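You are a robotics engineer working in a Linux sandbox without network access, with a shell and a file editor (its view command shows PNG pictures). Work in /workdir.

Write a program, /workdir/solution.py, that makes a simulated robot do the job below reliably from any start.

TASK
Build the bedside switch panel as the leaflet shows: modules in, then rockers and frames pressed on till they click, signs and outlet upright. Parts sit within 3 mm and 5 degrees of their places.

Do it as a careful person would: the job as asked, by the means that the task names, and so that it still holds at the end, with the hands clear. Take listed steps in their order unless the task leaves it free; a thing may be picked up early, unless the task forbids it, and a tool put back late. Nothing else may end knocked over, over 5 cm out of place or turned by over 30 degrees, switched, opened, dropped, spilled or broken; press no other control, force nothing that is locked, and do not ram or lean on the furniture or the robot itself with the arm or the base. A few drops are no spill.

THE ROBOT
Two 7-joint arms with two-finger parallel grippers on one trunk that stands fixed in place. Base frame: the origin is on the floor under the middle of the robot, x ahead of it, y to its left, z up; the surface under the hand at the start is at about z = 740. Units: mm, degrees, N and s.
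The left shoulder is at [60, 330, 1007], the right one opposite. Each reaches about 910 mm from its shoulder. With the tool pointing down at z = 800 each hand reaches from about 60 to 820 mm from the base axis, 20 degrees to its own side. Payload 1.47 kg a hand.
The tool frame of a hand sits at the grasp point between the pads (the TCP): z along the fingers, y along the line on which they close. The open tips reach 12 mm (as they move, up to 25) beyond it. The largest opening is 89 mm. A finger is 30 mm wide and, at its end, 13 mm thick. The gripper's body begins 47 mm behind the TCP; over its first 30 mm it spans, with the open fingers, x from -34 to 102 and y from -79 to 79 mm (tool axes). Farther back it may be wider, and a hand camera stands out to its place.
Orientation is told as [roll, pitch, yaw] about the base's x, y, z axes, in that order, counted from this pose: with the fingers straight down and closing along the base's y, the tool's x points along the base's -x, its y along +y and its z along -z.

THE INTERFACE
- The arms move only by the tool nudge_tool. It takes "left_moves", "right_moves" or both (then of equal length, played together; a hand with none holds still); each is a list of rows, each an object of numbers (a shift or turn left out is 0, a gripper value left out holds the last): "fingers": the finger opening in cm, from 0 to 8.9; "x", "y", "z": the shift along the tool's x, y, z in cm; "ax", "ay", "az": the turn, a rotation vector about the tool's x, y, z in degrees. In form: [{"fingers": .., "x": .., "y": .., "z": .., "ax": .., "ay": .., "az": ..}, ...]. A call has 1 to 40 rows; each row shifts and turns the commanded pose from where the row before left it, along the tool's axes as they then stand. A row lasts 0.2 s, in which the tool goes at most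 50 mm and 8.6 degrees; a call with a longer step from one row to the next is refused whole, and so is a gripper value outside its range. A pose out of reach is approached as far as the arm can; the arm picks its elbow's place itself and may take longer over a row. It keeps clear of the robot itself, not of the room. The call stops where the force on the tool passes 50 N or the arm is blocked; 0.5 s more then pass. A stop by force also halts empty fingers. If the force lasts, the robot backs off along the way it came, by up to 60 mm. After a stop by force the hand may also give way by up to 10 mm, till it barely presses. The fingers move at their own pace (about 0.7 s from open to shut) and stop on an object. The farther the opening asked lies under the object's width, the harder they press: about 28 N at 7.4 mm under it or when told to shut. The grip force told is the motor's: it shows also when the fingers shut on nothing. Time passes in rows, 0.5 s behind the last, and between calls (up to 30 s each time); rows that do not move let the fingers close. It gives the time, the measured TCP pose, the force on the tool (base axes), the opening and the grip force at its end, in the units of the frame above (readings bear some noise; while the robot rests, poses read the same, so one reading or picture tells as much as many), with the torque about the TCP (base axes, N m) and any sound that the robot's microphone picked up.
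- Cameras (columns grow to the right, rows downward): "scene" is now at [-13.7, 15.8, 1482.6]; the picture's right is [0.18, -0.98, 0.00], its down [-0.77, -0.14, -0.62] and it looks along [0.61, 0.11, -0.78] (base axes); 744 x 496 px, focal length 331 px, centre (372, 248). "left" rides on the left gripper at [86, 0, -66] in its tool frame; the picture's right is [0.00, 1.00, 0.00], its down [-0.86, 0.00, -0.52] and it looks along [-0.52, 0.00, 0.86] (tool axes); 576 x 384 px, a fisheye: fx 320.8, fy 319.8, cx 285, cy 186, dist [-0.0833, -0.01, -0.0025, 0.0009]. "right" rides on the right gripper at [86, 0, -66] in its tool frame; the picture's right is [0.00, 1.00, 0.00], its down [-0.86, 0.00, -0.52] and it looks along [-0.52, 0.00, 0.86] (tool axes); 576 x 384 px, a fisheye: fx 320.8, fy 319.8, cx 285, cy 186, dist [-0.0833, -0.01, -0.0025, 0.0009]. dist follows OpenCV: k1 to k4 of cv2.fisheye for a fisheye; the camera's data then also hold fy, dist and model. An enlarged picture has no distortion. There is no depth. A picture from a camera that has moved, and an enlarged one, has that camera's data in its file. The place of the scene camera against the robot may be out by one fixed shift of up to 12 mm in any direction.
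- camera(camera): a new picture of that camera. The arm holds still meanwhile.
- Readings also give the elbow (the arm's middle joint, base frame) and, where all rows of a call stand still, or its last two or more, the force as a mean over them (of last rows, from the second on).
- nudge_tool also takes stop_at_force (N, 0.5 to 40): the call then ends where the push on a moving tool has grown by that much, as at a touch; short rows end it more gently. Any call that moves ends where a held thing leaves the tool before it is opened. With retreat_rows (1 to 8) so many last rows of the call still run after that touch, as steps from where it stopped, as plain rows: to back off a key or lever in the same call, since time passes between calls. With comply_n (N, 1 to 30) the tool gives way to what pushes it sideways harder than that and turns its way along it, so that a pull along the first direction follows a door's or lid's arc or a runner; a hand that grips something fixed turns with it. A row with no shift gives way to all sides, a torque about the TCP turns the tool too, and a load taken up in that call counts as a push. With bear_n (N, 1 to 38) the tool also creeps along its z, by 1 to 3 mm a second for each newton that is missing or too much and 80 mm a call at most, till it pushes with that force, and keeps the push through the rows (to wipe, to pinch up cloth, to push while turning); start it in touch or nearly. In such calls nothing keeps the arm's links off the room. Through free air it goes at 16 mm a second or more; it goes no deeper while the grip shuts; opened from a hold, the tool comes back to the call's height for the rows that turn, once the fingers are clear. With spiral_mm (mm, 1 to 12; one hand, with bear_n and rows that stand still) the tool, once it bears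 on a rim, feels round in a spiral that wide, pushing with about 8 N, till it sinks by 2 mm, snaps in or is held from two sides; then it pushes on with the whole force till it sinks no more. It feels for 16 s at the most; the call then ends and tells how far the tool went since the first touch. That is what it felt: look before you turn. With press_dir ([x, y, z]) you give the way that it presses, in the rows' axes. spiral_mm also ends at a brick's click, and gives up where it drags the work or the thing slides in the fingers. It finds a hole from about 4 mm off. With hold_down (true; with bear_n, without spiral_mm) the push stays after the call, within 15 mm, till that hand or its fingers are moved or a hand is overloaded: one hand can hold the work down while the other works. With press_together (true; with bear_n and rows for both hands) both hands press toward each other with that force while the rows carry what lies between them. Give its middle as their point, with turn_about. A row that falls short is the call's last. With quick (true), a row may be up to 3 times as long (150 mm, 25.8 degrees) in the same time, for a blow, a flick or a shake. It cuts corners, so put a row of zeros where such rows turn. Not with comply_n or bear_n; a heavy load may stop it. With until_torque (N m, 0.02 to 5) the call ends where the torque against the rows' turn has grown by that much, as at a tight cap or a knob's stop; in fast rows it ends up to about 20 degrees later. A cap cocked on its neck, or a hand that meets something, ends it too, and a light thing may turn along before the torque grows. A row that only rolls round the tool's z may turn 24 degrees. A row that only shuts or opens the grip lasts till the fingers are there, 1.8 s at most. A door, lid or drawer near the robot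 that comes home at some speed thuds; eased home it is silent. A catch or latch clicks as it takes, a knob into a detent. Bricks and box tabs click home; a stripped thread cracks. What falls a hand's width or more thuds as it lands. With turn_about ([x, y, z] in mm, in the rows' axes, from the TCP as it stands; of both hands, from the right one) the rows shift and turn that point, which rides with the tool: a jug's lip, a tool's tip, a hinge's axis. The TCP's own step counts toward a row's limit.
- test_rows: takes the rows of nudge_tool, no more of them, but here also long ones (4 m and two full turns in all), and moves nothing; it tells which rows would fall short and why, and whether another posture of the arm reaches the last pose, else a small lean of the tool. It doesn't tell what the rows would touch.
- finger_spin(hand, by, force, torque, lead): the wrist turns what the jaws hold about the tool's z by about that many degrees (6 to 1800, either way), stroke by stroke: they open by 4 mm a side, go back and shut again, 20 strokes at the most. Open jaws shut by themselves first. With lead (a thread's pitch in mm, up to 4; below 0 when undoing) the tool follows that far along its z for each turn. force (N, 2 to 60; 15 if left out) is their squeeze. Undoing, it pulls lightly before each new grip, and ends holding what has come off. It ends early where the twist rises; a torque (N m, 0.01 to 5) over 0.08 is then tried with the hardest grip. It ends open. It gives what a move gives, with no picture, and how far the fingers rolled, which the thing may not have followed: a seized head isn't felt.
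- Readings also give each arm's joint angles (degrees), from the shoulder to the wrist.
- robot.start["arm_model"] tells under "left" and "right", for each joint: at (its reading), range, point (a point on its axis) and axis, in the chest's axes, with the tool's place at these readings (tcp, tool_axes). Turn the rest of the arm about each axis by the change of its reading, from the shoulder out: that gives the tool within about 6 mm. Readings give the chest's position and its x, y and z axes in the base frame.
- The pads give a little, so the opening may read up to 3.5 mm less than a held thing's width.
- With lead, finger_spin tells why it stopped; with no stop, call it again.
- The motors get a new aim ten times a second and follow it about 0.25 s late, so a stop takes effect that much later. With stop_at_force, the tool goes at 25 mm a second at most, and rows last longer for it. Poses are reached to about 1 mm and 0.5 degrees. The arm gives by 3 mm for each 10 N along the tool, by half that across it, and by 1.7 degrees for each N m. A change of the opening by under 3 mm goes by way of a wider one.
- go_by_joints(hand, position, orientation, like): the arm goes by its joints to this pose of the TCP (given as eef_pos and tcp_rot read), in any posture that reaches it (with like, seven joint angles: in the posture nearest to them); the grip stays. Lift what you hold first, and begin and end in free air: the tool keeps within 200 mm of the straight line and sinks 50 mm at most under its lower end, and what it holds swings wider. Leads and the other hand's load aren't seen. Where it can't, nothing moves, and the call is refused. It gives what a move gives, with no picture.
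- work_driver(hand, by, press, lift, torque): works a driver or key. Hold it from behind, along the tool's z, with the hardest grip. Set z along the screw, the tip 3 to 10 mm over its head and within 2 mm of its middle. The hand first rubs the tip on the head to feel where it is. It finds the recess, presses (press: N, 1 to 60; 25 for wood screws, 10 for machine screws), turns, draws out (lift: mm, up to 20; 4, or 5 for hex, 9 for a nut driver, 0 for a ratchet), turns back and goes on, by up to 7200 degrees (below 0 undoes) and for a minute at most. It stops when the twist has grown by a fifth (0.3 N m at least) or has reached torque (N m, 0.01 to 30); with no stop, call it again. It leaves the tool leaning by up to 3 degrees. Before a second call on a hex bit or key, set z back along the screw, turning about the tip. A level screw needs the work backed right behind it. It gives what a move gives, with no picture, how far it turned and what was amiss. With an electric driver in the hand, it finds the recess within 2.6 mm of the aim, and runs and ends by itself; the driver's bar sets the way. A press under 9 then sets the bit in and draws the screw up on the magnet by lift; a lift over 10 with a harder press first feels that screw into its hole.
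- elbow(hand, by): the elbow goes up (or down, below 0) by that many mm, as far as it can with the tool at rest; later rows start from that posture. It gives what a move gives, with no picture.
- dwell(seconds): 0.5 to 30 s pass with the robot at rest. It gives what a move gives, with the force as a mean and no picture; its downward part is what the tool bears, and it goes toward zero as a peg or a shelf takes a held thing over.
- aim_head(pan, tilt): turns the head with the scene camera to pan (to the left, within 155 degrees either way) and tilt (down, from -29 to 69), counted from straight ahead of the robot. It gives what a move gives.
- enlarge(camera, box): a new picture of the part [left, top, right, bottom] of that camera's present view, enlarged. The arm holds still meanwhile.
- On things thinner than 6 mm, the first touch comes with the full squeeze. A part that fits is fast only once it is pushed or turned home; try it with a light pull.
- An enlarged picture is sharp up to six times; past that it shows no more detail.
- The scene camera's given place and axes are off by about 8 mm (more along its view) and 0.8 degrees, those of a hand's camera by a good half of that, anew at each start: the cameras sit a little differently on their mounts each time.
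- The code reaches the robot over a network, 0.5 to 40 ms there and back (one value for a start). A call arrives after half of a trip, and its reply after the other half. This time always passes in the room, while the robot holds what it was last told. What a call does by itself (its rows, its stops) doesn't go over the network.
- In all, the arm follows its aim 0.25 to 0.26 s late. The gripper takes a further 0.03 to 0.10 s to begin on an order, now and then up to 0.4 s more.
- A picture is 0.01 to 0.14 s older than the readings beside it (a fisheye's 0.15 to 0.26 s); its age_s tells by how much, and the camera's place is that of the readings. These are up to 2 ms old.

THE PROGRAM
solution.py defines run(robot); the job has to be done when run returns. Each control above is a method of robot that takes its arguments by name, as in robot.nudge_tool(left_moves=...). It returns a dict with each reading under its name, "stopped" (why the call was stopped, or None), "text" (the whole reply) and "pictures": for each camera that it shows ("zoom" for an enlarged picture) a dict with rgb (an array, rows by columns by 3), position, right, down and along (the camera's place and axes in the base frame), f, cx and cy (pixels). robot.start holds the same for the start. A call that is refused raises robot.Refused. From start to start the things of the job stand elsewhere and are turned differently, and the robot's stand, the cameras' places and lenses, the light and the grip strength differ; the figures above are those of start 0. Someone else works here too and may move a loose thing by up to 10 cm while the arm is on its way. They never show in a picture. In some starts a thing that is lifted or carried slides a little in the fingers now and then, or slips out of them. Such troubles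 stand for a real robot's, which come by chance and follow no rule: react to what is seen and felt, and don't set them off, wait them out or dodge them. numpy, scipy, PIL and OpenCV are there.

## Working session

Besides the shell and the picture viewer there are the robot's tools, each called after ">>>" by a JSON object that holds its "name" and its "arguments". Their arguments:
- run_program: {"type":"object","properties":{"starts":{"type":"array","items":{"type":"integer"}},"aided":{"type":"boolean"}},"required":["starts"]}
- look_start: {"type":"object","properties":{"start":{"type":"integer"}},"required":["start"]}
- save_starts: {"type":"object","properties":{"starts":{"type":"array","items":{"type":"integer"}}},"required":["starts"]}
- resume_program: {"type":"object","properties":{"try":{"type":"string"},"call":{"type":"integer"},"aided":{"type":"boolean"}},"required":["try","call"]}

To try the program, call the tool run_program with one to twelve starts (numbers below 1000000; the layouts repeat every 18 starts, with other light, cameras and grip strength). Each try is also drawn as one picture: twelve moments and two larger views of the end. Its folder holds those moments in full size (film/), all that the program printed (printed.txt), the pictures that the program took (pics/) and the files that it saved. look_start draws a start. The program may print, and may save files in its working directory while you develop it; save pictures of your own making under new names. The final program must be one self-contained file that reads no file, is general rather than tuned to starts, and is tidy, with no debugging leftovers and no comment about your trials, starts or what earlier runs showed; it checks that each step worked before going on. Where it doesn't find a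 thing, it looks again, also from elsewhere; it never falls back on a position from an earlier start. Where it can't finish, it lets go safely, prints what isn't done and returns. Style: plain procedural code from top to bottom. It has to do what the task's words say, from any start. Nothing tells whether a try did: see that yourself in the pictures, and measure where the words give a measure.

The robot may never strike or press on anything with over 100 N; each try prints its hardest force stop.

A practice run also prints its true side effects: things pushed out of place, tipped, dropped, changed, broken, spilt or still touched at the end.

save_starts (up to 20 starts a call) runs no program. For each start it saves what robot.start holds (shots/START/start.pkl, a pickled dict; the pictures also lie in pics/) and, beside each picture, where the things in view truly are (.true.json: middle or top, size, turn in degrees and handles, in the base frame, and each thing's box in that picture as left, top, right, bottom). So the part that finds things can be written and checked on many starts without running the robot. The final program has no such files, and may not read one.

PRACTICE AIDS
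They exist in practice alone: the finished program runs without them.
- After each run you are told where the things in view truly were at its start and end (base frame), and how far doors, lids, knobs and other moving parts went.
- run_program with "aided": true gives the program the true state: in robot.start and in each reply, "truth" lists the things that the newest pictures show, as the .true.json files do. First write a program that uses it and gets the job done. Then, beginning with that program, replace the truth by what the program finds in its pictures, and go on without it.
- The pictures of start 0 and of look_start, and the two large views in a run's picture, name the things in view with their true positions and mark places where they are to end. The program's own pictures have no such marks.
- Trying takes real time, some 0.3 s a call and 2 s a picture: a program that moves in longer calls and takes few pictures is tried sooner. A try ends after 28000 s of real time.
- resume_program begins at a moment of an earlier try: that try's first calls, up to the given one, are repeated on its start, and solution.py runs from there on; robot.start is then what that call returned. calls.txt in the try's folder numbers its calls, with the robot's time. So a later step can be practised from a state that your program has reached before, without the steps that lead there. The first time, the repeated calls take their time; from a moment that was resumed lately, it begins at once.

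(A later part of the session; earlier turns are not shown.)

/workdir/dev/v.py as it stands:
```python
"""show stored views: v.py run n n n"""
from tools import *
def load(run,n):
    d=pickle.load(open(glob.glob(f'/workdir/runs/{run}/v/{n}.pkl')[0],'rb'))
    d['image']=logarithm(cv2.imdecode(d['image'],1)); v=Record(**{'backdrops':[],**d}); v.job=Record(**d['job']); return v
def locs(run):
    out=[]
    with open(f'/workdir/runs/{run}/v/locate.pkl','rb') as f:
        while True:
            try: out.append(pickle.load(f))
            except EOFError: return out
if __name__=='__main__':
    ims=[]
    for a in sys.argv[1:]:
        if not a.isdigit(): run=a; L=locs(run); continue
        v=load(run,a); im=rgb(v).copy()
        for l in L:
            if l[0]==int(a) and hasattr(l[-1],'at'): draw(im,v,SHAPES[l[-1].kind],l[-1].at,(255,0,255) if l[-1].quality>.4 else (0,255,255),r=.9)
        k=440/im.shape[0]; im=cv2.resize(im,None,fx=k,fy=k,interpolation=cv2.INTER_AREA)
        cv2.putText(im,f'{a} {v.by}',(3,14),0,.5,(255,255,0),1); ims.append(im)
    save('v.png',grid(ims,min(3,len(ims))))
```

>>> {"name": "run_program", "arguments": {"starts": [1,4,5,6]}}

```text
start 1: the program ran to its end; ended at 1521 s after 722 calls; force stops 0; side effects: panel module on the floor; picture: runs/023_start1/film.png
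truly, at the start (base frame, mm): wide switch module middle [763.0, 354.0, 757.0], turned -74.0 degrees; wide switch module middle [696.0, -160.0, 767.0], turned -144.0 degrees; wide switch module middle [440.0, 322.0, 767.0], turned -92.0 degrees; wide switch module middle [705.0, 146.0, 767.0], turned 85.0 degrees; narrow switch module middle [642.0, 125.0, 767.0], turned 28.0 degrees; narrow switch module middle [522.0, 332.0, 767.0], turned -116.0 degrees; narrow switch module middle [388.0, 50.0, 757.0], turned -8.0 degrees; outlet module middle [598.0, -143.0, 768.0], turned -90.0 degrees; wide rocker middle [725.0, 8.0, 752.0], turned -90.0 degrees; wide rocker middle [692.0, 331.0, 754.0], turned -145.0 degrees; wide rocker middle [805.0, -189.0, 744.0], turned 154.0 degrees; wide rocker middle [604.0, 192.0, 754.0], turned 75.0 degrees; narrow rocker middle [542.0, 386.0, 754.0], turned -108.0 degrees; narrow rocker middle [607.0, 50.0, 754.0], turned -103.0 degrees; narrow rocker middle [732.0, 67.0, 751.0], turned 115.0 degrees; cover frame middle [435.0, 440.0, 756.0], turned -160.0 degrees
truly, at the end (base frame, mm): wide switch module middle [480.0, 239.0, 773.0], turned -90.0 degrees; wide switch module middle [480.0, 119.0, 773.0], turned -90.0 degrees; wide switch module middle [480.0, 208.0, 773.0], turned -90.0 degrees; wide switch module middle [480.0, 149.0, 773.0], turned 89.0 degrees; narrow switch module middle [480.0, 45.0, 773.0], turned -90.0 degrees; narrow switch module middle [559.0, 186.0, 773.0], turned -12.0 degrees; narrow switch module middle [688.0, 390.0, 9.0], turned -59.0 degrees; outlet module middle [480.0, -44.0, 774.0], turned -90.0 degrees; wide rocker middle [725.0, 8.0, 752.0], turned -90.0 degrees; wide rocker middle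 [692.0, 331.0, 754.0], turned -145.0 degrees; wide rocker middle [805.0, -189.0, 744.0], turned 154.0 degrees; wide rocker middle [605.0, 192.0, 754.0], turned 74.0 degrees; narrow rocker middle [542.0, 386.0, 754.0], turned -108.0 degrees; narrow rocker middle [607.0, 50.0, 754.0], turned -102.0 degrees; narrow rocker middle [732.0, 67.0, 751.0], turned 115.0 degrees; cover frame middle [435.0, 440.0, 756.0], turned -160.0 degrees
A wide module slipped out of the fingers.
A narrow module slipped out of the fingers.
A narrow module slipped out of the fingers.
ABORT
real 2249 cpu 809; INJECT; DROP wide module [531.8  44.8 862.3] y76 u[   0    0

start 4: the program ran to its end; ended at 1677 s after 1132 calls; force stops 0; side effects: none; picture: runs/023_start4/film.png
truly, at the start (base frame, mm): wide switch module middle [432.0, -28.0, 767.0], turned 115.0 degrees; wide switch module middle [516.0, -319.0, 767.0], turned 107.0 degrees; wide switch module middle [521.0, 94.0, 767.0], turned 29.0 degrees; wide switch module middle [525.0, -140.0, 767.0], turned -5.0 degrees; narrow switch module middle [448.0, 117.0, 767.0], turned -90.0 degrees; narrow switch module middle [456.0, -162.0, 767.0], turned -2.0 degrees; narrow switch module middle [587.0, 252.0, 762.0], turned 55.0 degrees; outlet module middle [487.0, -246.0, 768.0], turned -107.0 degrees; wide rocker middle [286.0, -300.0, 754.0], turned 9.0 degrees; wide rocker middle [446.0, 53.0, 754.0], turned 73.0 degrees; wide rocker middle [589.0, -333.0, 750.0], turned -54.0 degrees; wide rocker middle [572.0, 19.0, 753.0], turned 33.0 degrees; narrow rocker middle [412.0, 202.0, 754.0], turned 103.0 degrees; narrow rocker middle [579.0, -419.0, 749.0], turned 180.0 degrees; narrow rocker middle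 [582.0, -186.0, 751.0], turned -117.0 degrees; cover frame middle [293.0, 246.0, 756.0], turned 42.0 degrees
truly, at the end (base frame, mm): wide switch module middle [330.0, 89.0, 773.0], turned 90.0 degrees; wide switch module middle [331.0, -1.0, 773.0], turned -90.0 degrees; wide switch module middle [331.0, -31.0, 773.0], turned 90.0 degrees; wide switch module middle [331.0, 59.0, 773.0], turned -90.0 degrees; narrow switch module middle [330.0, -104.0, 773.0], turned -90.0 degrees; narrow switch module middle [331.0, -124.0, 773.0], turned 90.0 degrees; narrow switch module middle [331.0, -84.0, 773.0], turned 89.0 degrees; outlet module middle [330.0, -193.0, 774.0], turned -90.0 degrees; wide rocker middle [330.0, 89.0, 790.0], turned -90.0 degrees; wide rocker middle [331.0, 59.0, 790.0], turned -90.0 degrees; wide rocker middle [331.0, -1.0, 790.0], turned -90.0 degrees; wide rocker middle [331.0, -31.0, 790.0], turned -90.0 degrees; narrow rocker middle [331.0, -84.0, 790.0], turned -89.0 degrees; narrow rocker middle [330.0, -104.0, 790.0], turned -90.0 degrees; narrow rocker middle [331.0, -124.0, 790.0], turned -90.0 degrees; cover frame middle [330.0, -15.0, 784.0], turned -90.0 degrees
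A wide module slipped out of the fingers.
A wide module slipped out of the fingers.
A wide module slipped out of the fingers.
A outlet slipped out of the fingers.
A narrow module slipped out of the fingers.
A red rocker slipped out of the fingers.
A red rocker slipped out of the fingers.
A frame slipped out of the fingers.
A frame slipped out of the fingers.
The panel is built.
real 2328 cpu 449; refused right [ 275.3 -157.1  872.6] y39 u[ 45  36 -82]; rig

start 5: the program ran to its end; ended at 1615 s after 1140 calls; force stops 0; side effects: none; picture: runs/023_start5/film.png
truly, at the start (base frame, mm): wide switch module middle [448.0, 132.0, 767.0], turned -90.0 degrees; wide switch module middle [563.0, -276.0, 767.0], turned 11.0 degrees; wide switch module middle [566.0, 271.0, 767.0], turned -165.0 degrees; wide switch module middle [454.0, 196.0, 767.0], turned 38.0 degrees; narrow switch module middle [482.0, 287.0, 767.0], turned -170.0 degrees; narrow switch module middle [545.0, 175.0, 767.0], turned -120.0 degrees; narrow switch module middle [237.0, 111.0, 757.0], turned 16.0 degrees; outlet module middle [455.0, -102.0, 768.0], turned 113.0 degrees; wide rocker middle [558.0, -25.0, 754.0], turned -146.0 degrees; wide rocker middle [568.0, 35.0, 754.0], turned 83.0 degrees; wide rocker middle [577.0, -97.0, 752.0], turned 124.0 degrees; wide rocker middle [605.0, 144.0, 744.0], turned -6.0 degrees; narrow rocker middle [565.0, 400.0, 754.0], turned -56.0 degrees; narrow rocker middle [638.0, -177.0, 744.0], turned 142.0 degrees; narrow rocker middle [534.0, -203.0, 754.0], turned -80.0 degrees; cover frame middle [325.0, 436.0, 756.0], turned -75.0 degrees
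truly, at the end (base frame, mm): wide switch module middle [330.0, 150.0, 773.0], turned -91.0 degrees; wide switch module middle [329.0, 120.0, 773.0], turned 90.0 degrees; wide switch module middle [329.0, 239.0, 773.0], turned -90.0 degrees; wide switch module middle [329.0, 209.0, 773.0], turned -90.0 degrees; narrow switch module middle [330.0, 25.0, 773.0], turned 90.0 degrees; narrow switch module middle [330.0, 45.0, 773.0], turned -90.0 degrees; narrow switch module middle [330.0, 66.0, 773.0], turned -90.0 degrees; outlet module middle [330.0, -44.0, 774.0], turned -90.0 degrees; wide rocker middle [329.0, 239.0, 790.0], turned -90.0 degrees; wide rocker middle [329.0, 209.0, 790.0], turned -90.0 degrees; wide rocker middle [330.0, 150.0, 790.0], turned -90.0 degrees; wide rocker middle [329.0, 120.0, 790.0], turned -90.0 degrees; narrow rocker middle [330.0, 66.0, 790.0], turned -90.0 degrees; narrow rocker middle [330.0, 45.0, 790.0], turned -90.0 degrees; narrow rocker middle [330.0, 25.0, 790.0], turned -90.0 degrees; cover frame middle [330.0, 224.0, 784.0], turned -90.0 degrees
A wide module slipped out of the fingers.
A wide module slipped out of the fingers.
A narrow module slipped out of the fingers.
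A narrow module slipped out of the fingers.
A narrow module slipped out of the fingers.
A narrow module slipped out of the fingers.
A narrow module slipped out of the fingers.
A narrow module slipped out of the fingers.
A narrow module slipped out of the fingers.
A narrow module slipped out of the fingers.
A blue rocker slipped out of the fingers.
A orange rocker slipped out of the fingers.
A orange rocker slipped out of the fingers.
A frame slipped out of the fingers.
The panel is built.
real 2244 cpu 367; refused left [280.5 183.  862.7] y-34 u[ 48 -32 -82]; left h

start 6: the program ran to its end; ended at 2001 s after 1338 calls; force stops 1, the hardest at 50 N; side effects: panel frame is still touched; picture: runs/023_start6/film.png
truly, at the start (base frame, mm): wide switch module middle [519.0, 11.0, 767.0], turned 54.0 degrees; wide switch module middle [522.0, -182.0, 767.0], turned 110.0 degrees; wide switch module middle [548.0, 275.0, 767.0], turned -23.0 degrees; wide switch module middle [459.0, -182.0, 767.0], turned 6.0 degrees; narrow switch module middle [419.0, 75.0, 767.0], turned -12.0 degrees; narrow switch module middle [589.0, -123.0, 762.0], turned 94.0 degrees; narrow switch module middle [448.0, 7.0, 767.0], turned 176.0 degrees; outlet module middle [448.0, -293.0, 768.0], turned -90.0 degrees; wide rocker middle [518.0, -66.0, 754.0], turned 66.0 degrees; wide rocker middle [528.0, 80.0, 754.0], turned -90.0 degrees; wide rocker middle [594.0, -277.0, 744.0], turned 175.0 degrees; wide rocker middle [591.0, 42.0, 744.0], turned -178.0 degrees; narrow rocker middle [619.0, 206.0, 744.0], turned -31.0 degrees; narrow rocker middle [563.0, -388.0, 754.0], turned 126.0 degrees; narrow rocker middle [586.0, -32.0, 744.0], turned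 -16.0 degrees; cover frame middle [285.0, 219.0, 756.0], turned -18.0 degrees
truly, at the end (base frame, mm): wide switch module middle [345.0, 69.0, 773.0], turned 94.0 degrees; wide switch module middle [351.0, -19.0, 773.0], turned 94.0 degrees; wide switch module middle [343.0, 99.0, 773.0], turned 94.0 degrees; wide switch module middle [349.0, 11.0, 773.0], turned -86.0 degrees; narrow switch module middle [355.0, -73.0, 773.0], turned -86.0 degrees; narrow switch module middle [357.0, -113.0, 773.0], turned 94.0 degrees; narrow switch module middle [356.0, -93.0, 773.0], turned -86.0 degrees; outlet module middle [362.0, -181.0, 774.0], turned -86.0 degrees; wide rocker middle [343.0, 99.0, 790.0], turned -86.0 degrees; wide rocker middle [345.0, 69.0, 790.0], turned -86.0 degrees; wide rocker middle [349.0, 11.0, 790.0], turned -87.0 degrees; wide rocker middle [351.0, -19.0, 790.0], turned -87.0 degrees; narrow rocker middle [355.0, -73.0, 790.0], turned -86.0 degrees; narrow rocker middle [356.0, -93.0, 790.0], turned -86.0 degrees; narrow rocker middle [357.0, -113.0, 790.0], turned -86.0 degrees; cover frame middle [350.0, -5.0, 826.0], turned -86.0 degrees
A wide module slipped out of the fingers.
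A wide module slipped out of the fingers.
A wide module slipped out of the fingers.
A wide module slipped out of the fingers.
A wide module slipped out of the fingers.
A outlet slipped out of the fingers.
A outlet slipped out of the fingers.
A outlet slipped out of the fingers.
A outlet slipped out of the fingers.
A outlet slipped out of the fingers.
A narrow module slipped out of the fingers.
A narrow module slipped out of the fingers.
A narrow module slipped out of the fingers.
A narrow module slipped out of the fingers.
A narrow module slipped out of the fingers.
A red rocker slipped out of the fingers.
A green rocker slipped out of the fingers.
A green rocker slipped out of the fingers.
A orange rocker slipped out of the fingers.
A orange rocker slipped out of the fingers.
A orange rocker slipped out of the fingers.
A orange rocker slipped out of the fingers.
A orange rocker slipped out of the fingers.
A yellow rocker slipped out of the fingers.
A yellow rocker slipped out of the fingers.
A purple rocker slipped out of the fingers.
A frame slipped out of the fingers.
ABORT
real 2771 cpu 538; refused right [ 281.4 -157.5  869.2] y38 u[ 45  35 -82]; rig
```

```bash
cd /workdir; for s in 1 4 5 6; do echo "== $s"; sed -e 's/ u\[[^]]*\]//g; s/ module/M/g; s/ rocker/R/g; s/INJECT; //g; s/ \[[-0-9. ]*\] y-\?[0-9]*//g' runs/023_start$s/notes.txt | cut -c1-2200; done
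```

```text
== 1
DROP wideM; doubt wideM v 24; doubt wideM v 28; doubt wideM v 29; doubt wideM v 30; gone wideM v 30; stock v 31 missing ['wideM']; stock v 32 missing []; doubt wideM v 33; DROP narrowM; doubt narrowM v 51; doubt narrowM v 52; gone narrowM v 52; heard: thud, thud; DROP narrowM; doubt narrowM v 54; doubt narrowM v 55; doubt narrowM v 56; gone narrowM v 56; stock v 57 missing ['narrowM', 'narrowM']; stock v 58 missing ['narrowM', 'narrowM']; stock v 59 missing ['narrowM', 'narrowM']; stock v 60 missing ['narrowM', 'narrowM']; stock v 61 missing ['narrowM', 'narrowM']; stock v 62 missing ['narrowM', 'narrowM']; stock v 63 missing ['narrowM', 'narrowM']; stock v 64 missing ['narrowM', 'narrowM']; stock v 65 missing ['narrowM', 'narrowM']; stock v 66 missing ['narrowM', 'narrowM']; doubt narrowM v 67; doubt narrowM v 68; gone narrowM v 68; doubt narrowM v 69; doubt narrowM v 70; gone narrowM v 70; doubt narrowM v 71; doubt narrowM v 72; gone narrowM v 72; doubt narrowM v 73; doubt narrowM v 74; gone narrowM v 74; stock v 75 missing ['narrowM', 'narrowM']; stock v 76 missing ['narrowM', 'narrowM']; stock v 77 missing ['narrowM', 'narrowM']; stock v 78 missing ['narrowM', 'narrowM']; stock v 79 missing ['narrowM', 'narrowM']; stock v 80 missing ['narrowM', 'narrowM']; stock v 81 missing ['narrowM', 'narrowM']; stock v 82 missing ['narrowM']; doubt narrowM v 83; doubt narrowM v 84; doubt narrowM v 85; gone narrowM v 85; stock v 86 missing ['narrowM', 'narrowM']; stock v 87 missing ['narrowM', 'narrowM']; stock v 88 missing ['narrowM', 'narrowM']; stock v 89 missing ['narrowM', 'narrowM']; stock v 90 missing ['narrowM', 'narrowM']; stock v 91 missing ['narrowM', 'narrowM']; stock v 92 missing ['narrowM', 'narrowM']; stock v 93 missing ['narrowM', 'narrowM']; stock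 v 94 missing ['narrowM', 'narrowM']; stock v 95 missing ['narrowM', 'narrowM']; doubt narrowM v 96; doubt narrowM v 97; gone narrowM v 97; doubt narrowM v 98; doubt narrowM v 99; gone narrowM v 99; doubt narrowM v 100; doubt narrowM v 101; doubt narrowM v 102; gone narrowM v 102; doubt narrowM v 103; doubt narrowM v 104; gone narrowM v 104; stock v 105 missing ['narrowM', 'narrowM']; stock v 106 missing ['narrow
== 4
refused right; right hand out of reach, approached as far as the arm can: row 5 (row 5: the arm would mee; take failed wideM; doubt wideM v 11; doubt wideM v 12; gone wideM v 12; bear6; spiral; DROP wideM; stock v 31 missing []; DROP wideM; DROP wideM; doubt wideM v 35; doubt wideM v 36; gone wideM v 36; stock v 37 missing []; DROP outlet; DROP narrowM; doubt narrowM v 54; bear6; bear6; DROP redR; DROP redR; take failed redR; take failed redR; take failed redR; take failed redR; take failed redR; DROP frame; doubt frame v 117; doubt frame v 118; bear6; DROP frame; doubt frame v 127; doubt frame v 128; gone frame v 128; stock v 129 missing []; doubt frame v 130; doubt frame v 131; gone frame v 131; stock v 132 missing ['frame']; stock v 133 missing ['frame']; stock v 134 missing ['frame']; stock v 135 missing ['frame']; stock v 136 missing ['frame']; stock v 137 missing []; bear6; spiral
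== 5
refused left; left hand out of reach, approached as far as the arm can: row 4 (row 4: the arm would meet; DROP wideM; DROP wideM; refused right; refused right; refused right; right hand out of reach, approached as far as the arm can: row 4 (row 4: joint 1 at its en; refused right; right hand out of reach, approached as far as the arm can: row 1 (row 1: joint 1 at its en; refused right; right hand out of reach, approached as far as the arm can: row 1 (row 1: joint 1 at its en; travel failed right; refused right; bear6; DROP narrowM; DROP narrowM; bear6; spiral; DROP narrowM; doubt narrowM v 50; doubt narrowM v 51; gone narrowM v 51; DROP narrowM; DROP narrowM; DROP narrowM; stock v 62 missing []; DROP narrowM; doubt narrowM v 64; doubt narrowM v 65; gone narrowM v 65; stock v 66 missing []; refused left; DROP narrowM; doubt narrowM v 69; doubt narrowM v 70; gone narrowM v 70; stock v 71 missing []; refused left; bear6; spiral; DROP blueR; DROP orangeR; doubt orangeR v 99; DROP orangeR; no plan orangeR 3.3s; DROP frame
== 6
refused right; right hand out of reach, approached as far as the arm can: row 5 (row 5: the arm would mee; held v 12 [-2.2 -0.2 -6.2] r[-0.5  1.8 -0.2]; stopped (left hand): the held thing left the tool; line_up refused wideM; DROP wideM; doubt wideM v 14; refused left; DROP wideM; DROP wideM; DROP wideM; DROP wideM; DROP outlet; doubt outlet v 45; doubt outlet v 46; gone outlet v 46; stock v 47 missing []; DROP outlet; doubt outlet v 49; stopped in row 8 (right hand): the held thing left the tool; DROP outlet; DROP outlet; DROP outlet; DROP narrowM; refused right; DROP narrowM; DROP narrowM; stopped (right hand): the force on the tool passed its limit at 50 N (the readings are fro; seat not seen v 75; line_up refused narrowM; DROP narrowM; DROP narrowM;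 DROP redR; DROP greenR; doubt greenR v 100; refused left; refused left; refused left; DROP greenR; DROP orangeR; DROP orangeR; DROP orangeR; DROP orangeR; DROP orangeR; DROP yellowR; DROP yellowR; DROP purpleR; DROP frame
```

```bash
cd /workdir; awk '/FILL narrow module 24/{f=1} f{print}' runs/023_start1/log.txt | grep -v "lower left" | cut -c1-190 | head -70
```

```text
 493.4 c340 == FILL narrow module 24.2
 493.4 c340  plan narrow module left w48/60  roll-118 tilt-1 -> roll-59 tilt0 SEAT 0.2s
 499.3 c345   locate v 50 yellow rocker 1 reach 10 -> yellow rocker [542.5 386.3 750. ] y-108 u[  0   0 100] q0.79 a0.95 0.7s
 499.3 c345   locate v 50 narrow module 1 reach 14 -> narrow module [522.3 332.1 750.1] y63 u[  0   0 100] q0.81 a0.98 0.8s
 499.3 c345  examine True narrow module [522.3 332.1 750.1] y63 u[  0   0 100] moved [-1.1 -0.  -0.2]
 499.3 c345  plan narrow module left w48/60  roll-118 tilt-0 -> roll-59 tilt0 SEAT 0.1s
 506.5 c349  take True off [0.6 0.8 0.2] op 49.0
 511.9 c353 NOTE INJECT
 511.9 c353 NOTE DROP narrow module [489.7 129.3 862.8] y-96 u[   0    0 -100]
 516.2 c357   locate v 51 narrow module 1 reach 80 -> narrow module [559.7 138.6 790.7] y-172 u[-99   0 -11] q0.38 a0.23 2.3s
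 516.2 c357   locate v 51 narrow module 1 reach 80 -> narrow module [397.6 104.9 743.5] y-0 u[39 -3 92] q0.31 a0.54 2.4s
 516.2 c357 NOTE doubt narrow module v 51
 524.0 c360   locate v 52 narrow module 1 reach 80 -> narrow module [563.6 172.6 761.7] y-121 u[  3 100  -5] q0.35 a0.51 2.2s
 524.0 c360   locate v 52 narrow module 1 reach 80 -> narrow module [560.3 166.6 784.8] y-55 u[ 8 98 18] q0.27 a0.62 2.3s
 524.0 c360 NOTE doubt narrow module v 52
 524.0 c360  examine False narrow module [489.7 129.4 778. ] y0 u[  0   0 100] moved [0. 0. 0.]
 524.0 c360 NOTE gone narrow module v 52
 524.0 c360  plan narrow module left w48/60  roll33 tilt1 -> roll-59 tilt0 SEAT 0.1s
 531.3 c363   locate v 53 narrow module 1 reach 14 -> narrow module [388.1  50.4 740.1] y172 u[  0   0 100] q0.64 a0.87 1.2s
 531.3 c363  examine True narrow module [388.1  50.4 740.1] y172 u[  0   0 100] moved [ 0.2 -0.3 -0.2]
 531.3 c363  plan narrow module left w48/60  roll33 tilt-0 -> roll-59 tilt0 SEAT 0.2s
 537.6 c367  take True off [-0.1  0.5  0.4] op 48.8
 542.5 c371     nudge_tool ['heard: thud, thud'] F [-0.1, -0.6, -0.6] op 40.3
 542.5 c371 NOTE heard: thud, thud
 542.5 c371 NOTE INJECT
 542.5 c371 NOTE DROP narrow module [454.7  70.  863.6] y-69 u[   0    0 -100]
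 546.7 c375   locate v 54 narrow module 1 reach 80 -> narrow module [415.  100.  811.5] y0 u[-23   3 -97] q0.37 a0.55 2.2s
 546.7 c375   locate v 54 narrow module 1 reach 80 -> narrow module [396.1  31.1 742. ] y-0 u[28  1 96] q0.36 a0.52 2.1s
 546.7 c375 NOTE doubt narrow module v 54
 554.3 c378   locate v 55 narrow module 1 reach 80 -> narrow module [416.   70.5 812.2] y180 u[-23   4 -97] q0.50 a0.69 2.3s
 554.3 c378   locate v 55 narrow module 1 reach 80 -> narrow module [480.2  69.5 780.6] y-90 u[ -1 -76  65] q0.24 a0.51 2.6s
 554.3 c378 NOTE doubt narrow module v 55
 564.4 c382   locate v 56 narrow module 1 reach 80 -> narrow module [388.6  62.7 750.9] y-5 u[100   0  -3] q0.41 a0.55 2.0s
 564.4 c382   locate v 56 narrow module 1 reach 80 -> narrow module [402.9  36.  774.4] y180 u[-23  -1 -97] q0.24 a0.38 1.9s
 564.4 c382 NOTE doubt narrow module v 56
 564.4 c382  examine False narrow module [416.   70.5 812.2] y180 u[-23   4 -97] moved [-38.6   0.5  34.2]
 564.4 c382 NOTE gone narrow module v 56
 572.7 c395 head view 57
 572.7 c395   locate v 57 wide module 2 reach 20 -> narrow module [568.7 172.8 759.6] y-151 u[  2 100   1] q0.20 a0.67 1.2s
 572.7 c395   locate v 57 wide module 2 reach 20 -> wide module [562.8 174.5 762.8] y90 u[ 0 96 28] q0.35 a0.68 1.5s
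 572.7 c395   locate v 57 wide module 2 reach 20 -> narrow module [567.7 384.3 753.7] y94 u[ -3 -34  94] q-0.11 a0.45 1.3s
 572.7 c395   locate v 57 wide module 2 reach 20 -> narrow module [433.5 276.2 784.6] y-82 u[-16  21 -96] q-0.00 a0.45 1.9s
 572.7 c395   locate v 57 wide module 2 reach 20 -> narrow module [693.1 313.  756.8] y28 u[-67 -40  62] q-0.40 a0.36 1.5s
 572.7 c395 stock 11 missing ['narrow module', 'narrow module'] 8s
 572.7 c395 NOTE stock v 57 missing ['narrow module', 'narrow module']
 588.8 c400   locate v 58 wide module 2 reach 20 -> wide module [558.4 169.5 791.8] y100 u[  2 100   4] q0.37 a0.59 1.8s
 588.8 c400   locate v 58 wide module 2 reach 20 -> narrow module [587.5 413.4 750.4] y-0 u[ -5   0 100] q0.25 a0.44 1.4s
 588.8 c400   locate v 58 wide module 2 reach 20 -> narrow module [561.  170.3 758.4] y87 u[-3 97 24] q0.29 a0.37 1.9s
 588.8 c400   locate v 58 wide module 2 reach 20 -> narrow module [666.4 293.7 774.5] y123 u[84 55  1] q-0.18 a0.31 1.6s
 588.8 c400   locate v 58 wide module 2 reach 20 -> narrow module [666.4 326.8 765.7] y-41 u[50 58 65] q-0.35 a0.19 1.8s
 588.8 c400 stock 11 missing ['narrow module', 'narrow module'] 10s
 588.8 c400 NOTE stock v 58 missing ['narrow module', 'narrow module']
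 601.8 c403   locate v 59 wide module 2 reach 20 -> narrow module [578.8 190.  757.1] y141 u[-63  43  65] q0.25 a0.47 2.0s
 601.8 c403   locate v 59 wide module 2 reach 20 -> narrow module [532.4 389.3 756.5] y73 u[ 30 -10  95] q0.18 a0.53 1.3s
 601.8 c403   locate v 59 wide module 2 reach 20 -> narrow module [496.3 459.1 784.5] y-90 u[ -6  14 -99] q-0.04 a0.45 2.0s
 601.8 c403   locate v 59 wide module 2 reach 20 -> wide module [607.6 397.4 784.3] y-90 u[  3 -17 -98] q-0.06 a0.40 1.4s
 601.8 c403   locate v 59 wide module 2 reach 20 -> wide module [434.2 304.5 782.8] y-1 u[20 10 97] q-0.06 a0.38 2.4s
 601.8 c403 stock 11 missing ['narrow module', 'narrow module'] 10s
 601.8 c403 NOTE stock v 59 missing ['narrow module', 'narrow module']
 616.6 c407   locate v 60 wide module 2 reach 20 -> narrow module [570.3 191.8 784. ] y128 u[ 15 -22 -96] q0.32 a0.41 1.8s
 616.6 c407   locate v 60 wide module 2 reach 20 -> narrow module [577.3 194.5 786.4] y137 u[-62  72  30] q0.11 a0.49 1.9s
 616.6 c407   locate v 60 wide module 2 reach 20 -> narrow module [704.7 302.3 774.3] y-179 u[ 23  -6 -97] q0.07 a0.52 2.0s
 616.6 c407   locate v 60 wide module 2 reach 20 -> wide module [607.1 420.4 762.9] y176 u[-94   0  34] q-0.06 a0.44 1.4s
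 616.6 c407   locate v 60 wide module 2 reach 20 -> narrow module [683.2 351.  759.4] y-15 u[100  -1   1] q0.01 a0.47 1.9s
 616.6 c407 stock 11 missing ['narrow module', 'narrow module'] 10s
 616.6 c407 NOTE stock v 60 missing ['narrow module', 'narrow module']
 629.1 c410   locate v 61 wide module 2 reach 20 -> wide module [561.3 171.  774.3] y178 u[  4 100   0] q0.29 a0.44 2.6s
 629.1 c410   locate v 61 wide module 2 reach 20 -> narrow module [372.8 508.8 764.7] y98 u[99 15 -1] q0.13 a0.48 2.2s
 629.1 c410   locate v 61 wide module 2 reach 20 -> narrow module [684.5 352.1 749.2] y6 u[100   0   1] q0.06 a0.64 1.8s
 629.1 c410   locate v 61 wide module 2 reach 20 -> narrow module [706.5 295.5 764.9] y-148 u[-41  57  72] q-0.33 a0.48 2.0s
```

```bash
cd /workdir/dev; python v.py 023_start1 51 52 58 24 28 30
```

```text
(no output)
```

View /workdir/pics/v.png

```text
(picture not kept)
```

```bash
cd /workdir; grep -n -B22 -A12 "NOTE stopped (right hand): the force" runs/023_start6/log.txt | cut -c1-230; grep -n -B12 -A8 "held v 12 " runs/023_start6/log.txt | cut -c1-200 | sed -n 8,30p
```

```text
328- 703.1 c476   seat [-0.2  0.3  0. ] r[ 0.   0.  -0.1] a0.98 
329- 703.1 c476   sits True [0.2 0.4 0.3] r[ 0.3 -0.6 -0.8] a1.00
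330- 703.1 c476 == END narrow module True real 1016 cpu 220
331- 703.1 c476 == FILL narrow module 24.2
332- 703.1 c476  plan narrow module right w48/60  roll-60 tilt-0 -> roll47 tilt0 SEAT 0.2s
333- 708.6 c480   locate v 71 narrow module 1 reach 14 -> narrow module [419.4  74.8 750.1] y167 u[  0   0 100] q0.67 a0.93 1.7s
334- 708.6 c480  examine True narrow module [419.4  74.8 750.1] y167 u[  0   0 100] moved [ 0.6 -0.3  0.1]
335- 708.6 c480  plan narrow module right w48/60  roll-60 tilt-0 -> roll47 tilt0 SEAT 0.2s
336- 713.6 c483    lower left 0.3 xy [ 0.4 -0. ]
337- 714.5 c484  take True off [0.5 0.1 0.4] op 48.6
338- 720.1 c488 NOTE INJECT
339- 720.1 c488 NOTE DROP narrow module [330.6 -74.3 863.7] y90 u[   0    0 -100]
340- 723.9 c492   locate v 72 narrow module 1 reach 80 -> narrow module [409.1  -1.4 790.9] y-177 u[-99  -1 -12] q0.27 a0.23 2.2s
341- 723.9 c492   locate v 72 narrow module 1 reach 80 -> narrow module [348.7 -56.1 786.8] y-70 u[  -7 -100    6] q0.73 a1.00 2.9s
342- 723.9 c492  examine True narrow module [348.7 -56.1 786.8] y-70 u[  -7 -100    6] moved [18.  18.1  8.8]
343- 723.9 c492  plan narrow module right w48/58  roll-135 tilt-28 -> roll15 tilt51 [531.5 153.2 750. ] y61 u[  0   0 100] 0.8s
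344- 734.3 c495   locate v 73 narrow module 1 reach 14 -> narrow module [348.6 -55.6 786.9] y-91 u[  -9 -100    4] q0.55 a0.98 1.3s
345- 734.3 c495  examine True narrow module [348.6 -55.6 786.9] y-91 u[  -9 -100    4] moved [-0.1  0.6  0.1]
346- 734.3 c495  plan narrow module right w48/58  roll-136 tilt-28 -> roll15 tilt52 [531.5 153.2 750. ] y61 u[  0   0 100] 0.5s
347- 739.6 c498    lower left 0.7 xy [-0.2  0.6]
348- 740.6 c499  take True off [-0.1  0.6  0.9] op 48.6
349- 743.8 c501     go_by_joints ['stops so far: 1, the hardest at 50 N', 'stopped (right hand): the force on the tool passed its limit at 50 N (the readings are from after the stop)'] F [1.0, 0.4, 0.5] op 49.5
350: 743.8 c501 NOTE stopped (right hand): the force on the tool passed its limit at 50 N (the readings are fro
351- 744.7 c502     nudge_tool ['stops so far: 1, the hardest at 50 N'] F [-0.6, -0.3, -0.3] op 49.5
352- 746.9 c503     go_by_joints ['stops so far: 1, the hardest at 50 N'] F [0.5, -0.2, -1.0] op 49.5
353- 748.8 c504     go_by_joints ['stops so far: 1, the hardest at 50 N'] F [0.9, 0.5, -0.5] op 49.5
354- 752.3 c505     nudge_tool ['stops so far: 1, the hardest at 50 N'] F [1.1, -0.6, -1.1] op 49.5
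355- 752.3 c505    lower left 0.4 xy [-0.5 -0. ]
356- 753.9 c506     nudge_tool ['stops so far: 1, the hardest at 50 N', 'stopped in row 6 (right hand): TOUCH'] F [-0.3, -0.1, 1.4] op 49.5
357- 753.9 c506    lower left 7.4 xy [ 0.  -0.1]
358- 754.9 c507     nudge_tool ['stops so far: 1, the hardest at 50 N'] F [0.9, -0.6, 0.0] op 62.2
359- 756.0 c508     nudge_tool ['stops so far: 1, the hardest at 50 N'] F [1.1, 0.6, -0.5] op 62.2
360- 756.0 c508  put down narrow module [531.5 153.2 750. ] y61 u[  0   0 100]
361- 756.0 c508  plan narrow module right w48/60  roll15 tilt-0 -> roll47 tilt0 SEAT 0.2s
362- 756.9 c509     nudge_tool ['stops so far: 1, the hardest at 50 N'] F [0.5, 0.2, 1.0] op 62.2
31- 102.0 c59    lower left -0.3 xy [-0.3 -0.3]
32- 103.0 c60  take True off [-0.3 -0.3 -0.3] op 48.9
33- 108.3 c65   held v 11 [-0.1  0.6 -0. ] r[ 0.1 -0.2  0.6] q0.57 in tool [ 0.1  0.2 46. ]
34- 108.3 c65   seat [-0.1 -0.3  0. ] r[ 0.  0. -0.] a0.98 MISS [-0.5  0.6 60.4] r[ 0.1 -0.   0.4]
35- 110.9 c67    lower left 0.4 xy [0. 0.]
36: 112.8 c70   held v 12 [-2.2 -0.2 -6.2] r[-0.5  1.8 -0.2] q0.49 in tool [-2.1  0.4 52.5]
37: 112.8 c70 NOTE held v 12 [-2.2 -0.2 -6.2] r[-0.5  1.8 -0.2]
38- 112.8 c70   seat [0.5 0.2 0. ] r[ 0.  0. -0.] a0.98 MISS [-2.7  0.  17.4] r[-0.4  1.7 -0.3]
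39- 118.1 c76   held v 13 [ 0.9 -0.2  0. ] r[ 0.2 -1.5 -0.1] q0.60 in tool [-1.2  0.6 52.6]
40- 118.1 c76   seat [-0.2 -0.1  0. ] r[ 0.  0. -0.] a0.99 MISS [ 1.4  0.2 24.5] r[-0.  -1.4 -0.1]
41- 119.4 c77     go_by_joints ['stopped (left hand): the held thing left the tool'] F [0.6, -0.2, -0.2] op 40.8
42- 119.4 c77 NOTE stopped (left hand): the held thing left the tool
43- 120.2 c78 NOTE line_up refused wide module
44- 120.2 c78 NOTE DROP wide module [330.4  87.4 833. ] y-90 u[   0    0 -100]
45- 124.7 c83   locate v 14 narrow module 1 reach 10 -> narrow module [418.9  75.1 750. ] y168 u[  0   0 100] q0.69 a0.97 1.5s
```

```bash
cd /workdir; grep -n -A0 "v 2[89] \|v 3[0-3] " runs/023_start1/log.txt | grep -v NOTE | cut -c1-170; sed -n 498,504p runs/023_start6/calls.txt | cut -c1-420; ls runs/023_start6
```

```text
112: 280.3 c190   locate v 28 frame 1 reach 10 -> frame [ 493.6 -222.8  749.9] y10 u[  0   0 100] q0.74 a0.97 1.0s
113: 280.3 c190   locate v 28 frame 1 reach 10 -> frame [ 659.9 -287.5  749.7] y-0 u[  0   0 100] q0.80 a0.91 1.7s
114: 280.3 c190   locate v 28 wide module 1 reach 14 -> wide module [ 586.5 -239.1  766.8] y83 u[-99 -15  -2] q0.32 a0.60 0.8s
115: 280.3 c190   locate v 28 wide module 2 reach 15 -> wide module [ 556.8 -250.3  774.3] y-81 u[99 15  0] q0.43 a0.71 1.6s
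116: 280.3 c190   locate v 28 wide module 1 reach 80 -> wide module [ 509.  -225.6  783.8] y8 u[ 30   9 -95] q0.54 a0.70 3.3s
--
118: 292.0 c193   locate v 29 wide module 1 reach 14 -> wide module [ 548.  -245.3  767.2] y122 u[99 16 -3] q0.37 a0.53 0.7s
119: 292.0 c193   locate v 29 wide module 2 reach 15 -> wide module [ 548.  -245.3  767.2] y122 u[99 16 -3] q0.37 a0.53 1.6s
120: 292.0 c193   locate v 29 wide module 1 reach 80 -> wide module [ 500.3 -218.7  784.7] y-80 u[ -4  11 -99] q0.45 a0.50 2.7s
--
122: 302.4 c197   locate v 30 wide module 1 reach 14 -> wide module [ 557.4 -251.3  775. ] y-82 u[99 15 -1] q0.26 a0.76 0.8s
123: 302.4 c197   locate v 30 wide module 2 reach 15 -> wide module [ 548.7 -252.6  776.4] y99 u[99 16 -6] q0.46 a0.79 1.9s
124: 302.4 c197   locate v 30 wide module 1 reach 80 -> wide module [ 653.6 -277.1  774.6] y89 u[  7 -30 -95] q0.35 a0.57 3.7s
--
129: 314.3 c210   locate v 31 wide module 2 reach 20 -> wide module [ 549.7 -248.6  774. ] y-87 u[100   5   2] q0.23 a0.54 1.6s
130: 314.3 c210   locate v 31 wide module 2 reach 20 -> wide module [ 550.6 -249.6  774. ] y-86 u[100   7   1] q0.27 a0.58 1.1s
131: 314.3 c210   locate v 31 wide module 2 reach 20 -> wide module [ 550.3 -249.5  773.9] y-86 u[100   7   2] q0.27 a0.57 1.3s
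132: 314.3 c210   locate v 31 wide module 2 reach 20 -> narrow module [567.9 382.8 753.6] y90 u[ -6 -30  95] q-0.21 a0.35 1.1s
133: 314.3 c210   locate v 31 wide module 2 reach 20 -> narrow module [413.1 281.8 783.6] y-179 u[ 35   7 -93] q0.01 a0.40 1.9s
--
136: 330.5 c215   locate v 32 wide module 2 reach 20 -> wide module [ 550.8 -252.4  774.5] y100 u[99 17  0] q0.54 a0.87 1.3s
--
--
140: 335.7 c218   locate v 33 wide module 1 reach 14 -> wide module [ 549.5 -251.1  774.5] y99 u[99 16  1] q0.42 a0.67 1.0s
141: 335.7 c218   locate v 33 wide module 2 reach 15 -> wide module [ 553.9 -250.6  770.3] y-81 u[97 16 16] q0.46 a0.74 1.9s
142: 335.7 c218   locate v 33 wide module 1 reach 80 -> wide module [ 549.5 -251.1  774.5] y99 u[99 16  1] q0.41 a0.67 3.0s
498 739.6 s nudge_tool
499 740.6 s nudge_tool
500 741.5 s nudge_tool
501 743.8 s go_by_joints
502 744.7 s nudge_tool
503 746.9 s go_by_joints
504 748.8 s go_by_joints
__pycache__
calls.txt
film
film.png
log.txt
notes.txt
pics
printed.txt
sol_used.py
solution.py
v
```

```bash
cd /workdir; ls; ls src dev runs | head -150; wc -l src/*.py; cat dev/drop.txt; cat dev/build.sh
```

```text
dev
pics
runs
shots
solution.py
src
start0
dev:
__pycache__
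base.py
build.sh
cal0.py
crops.py
dims.py
drop.txt
ed.py
fk.py
leaf.py
lib0.py
mont.py
mos.py
p.sh
press.py
r2.py
rect.py
sol.py
solution_wrap.py
t1.py
t10.py
t11.py
t12.py
t13.py
t14.py
t15.py
t16.py
t17.py
t18.py
t19.py
t2.py
t20.py
t21.py
t22.py
t23.py
t24.py
t25.py
t26.py
t27.py
t28.py
t29.py
t3.py
t30.py
t31.py
t32.py
t33.py
t34.py
t4.py
t5.py
t6.py
t7.py
t8.py
t9.py
tools.py
v.py
wrap.py

runs:
002_start1
003_start0
004_start0
006_start0
007_start0
008_start0
009_start0
010_start0
011_start18
011_start23
011_start30
012_start0
012_start1
012_start10
012_start11
012_start2
012_start3
012_start4
012_start5
012_start6
012_start7
012_start8
012_start9
013_start12
013_start13
013_start14
013_start15
013_start16
013_start17
014_start0
015_start16
015_start3
016_start16
017_start16
017_start3
018_start0
018_start14
018_start16
018_start3
019_start16
019_start3
020_start0
020_start11
020_start14
020_start2
021_start11
021_start13
021_start14
021_start15
021_start8
021_start9
022_start1
022_start4
022_start5
022_start6
023_start1
023_start4
023_start5
023_start6

src:
01_head.py
02_models.py
03_vision.py
04_find.py
05_arms.py
06_look.py
07_plan.py
08_handle.py
09_job.py
   98 src/01_head.py
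  109 src/02_models.py
  161 src/03_vision.py
  319 src/04_find.py
  141 src/05_arms.py
  236 src/06_look.py
  272 src/07_plan.py
  303 src/08_handle.py
  155 src/09_job.py
 1794 total
0.35
cd /workdir; cat src/0*.py > dev/sol.py; wc -l dev/sol.py
```

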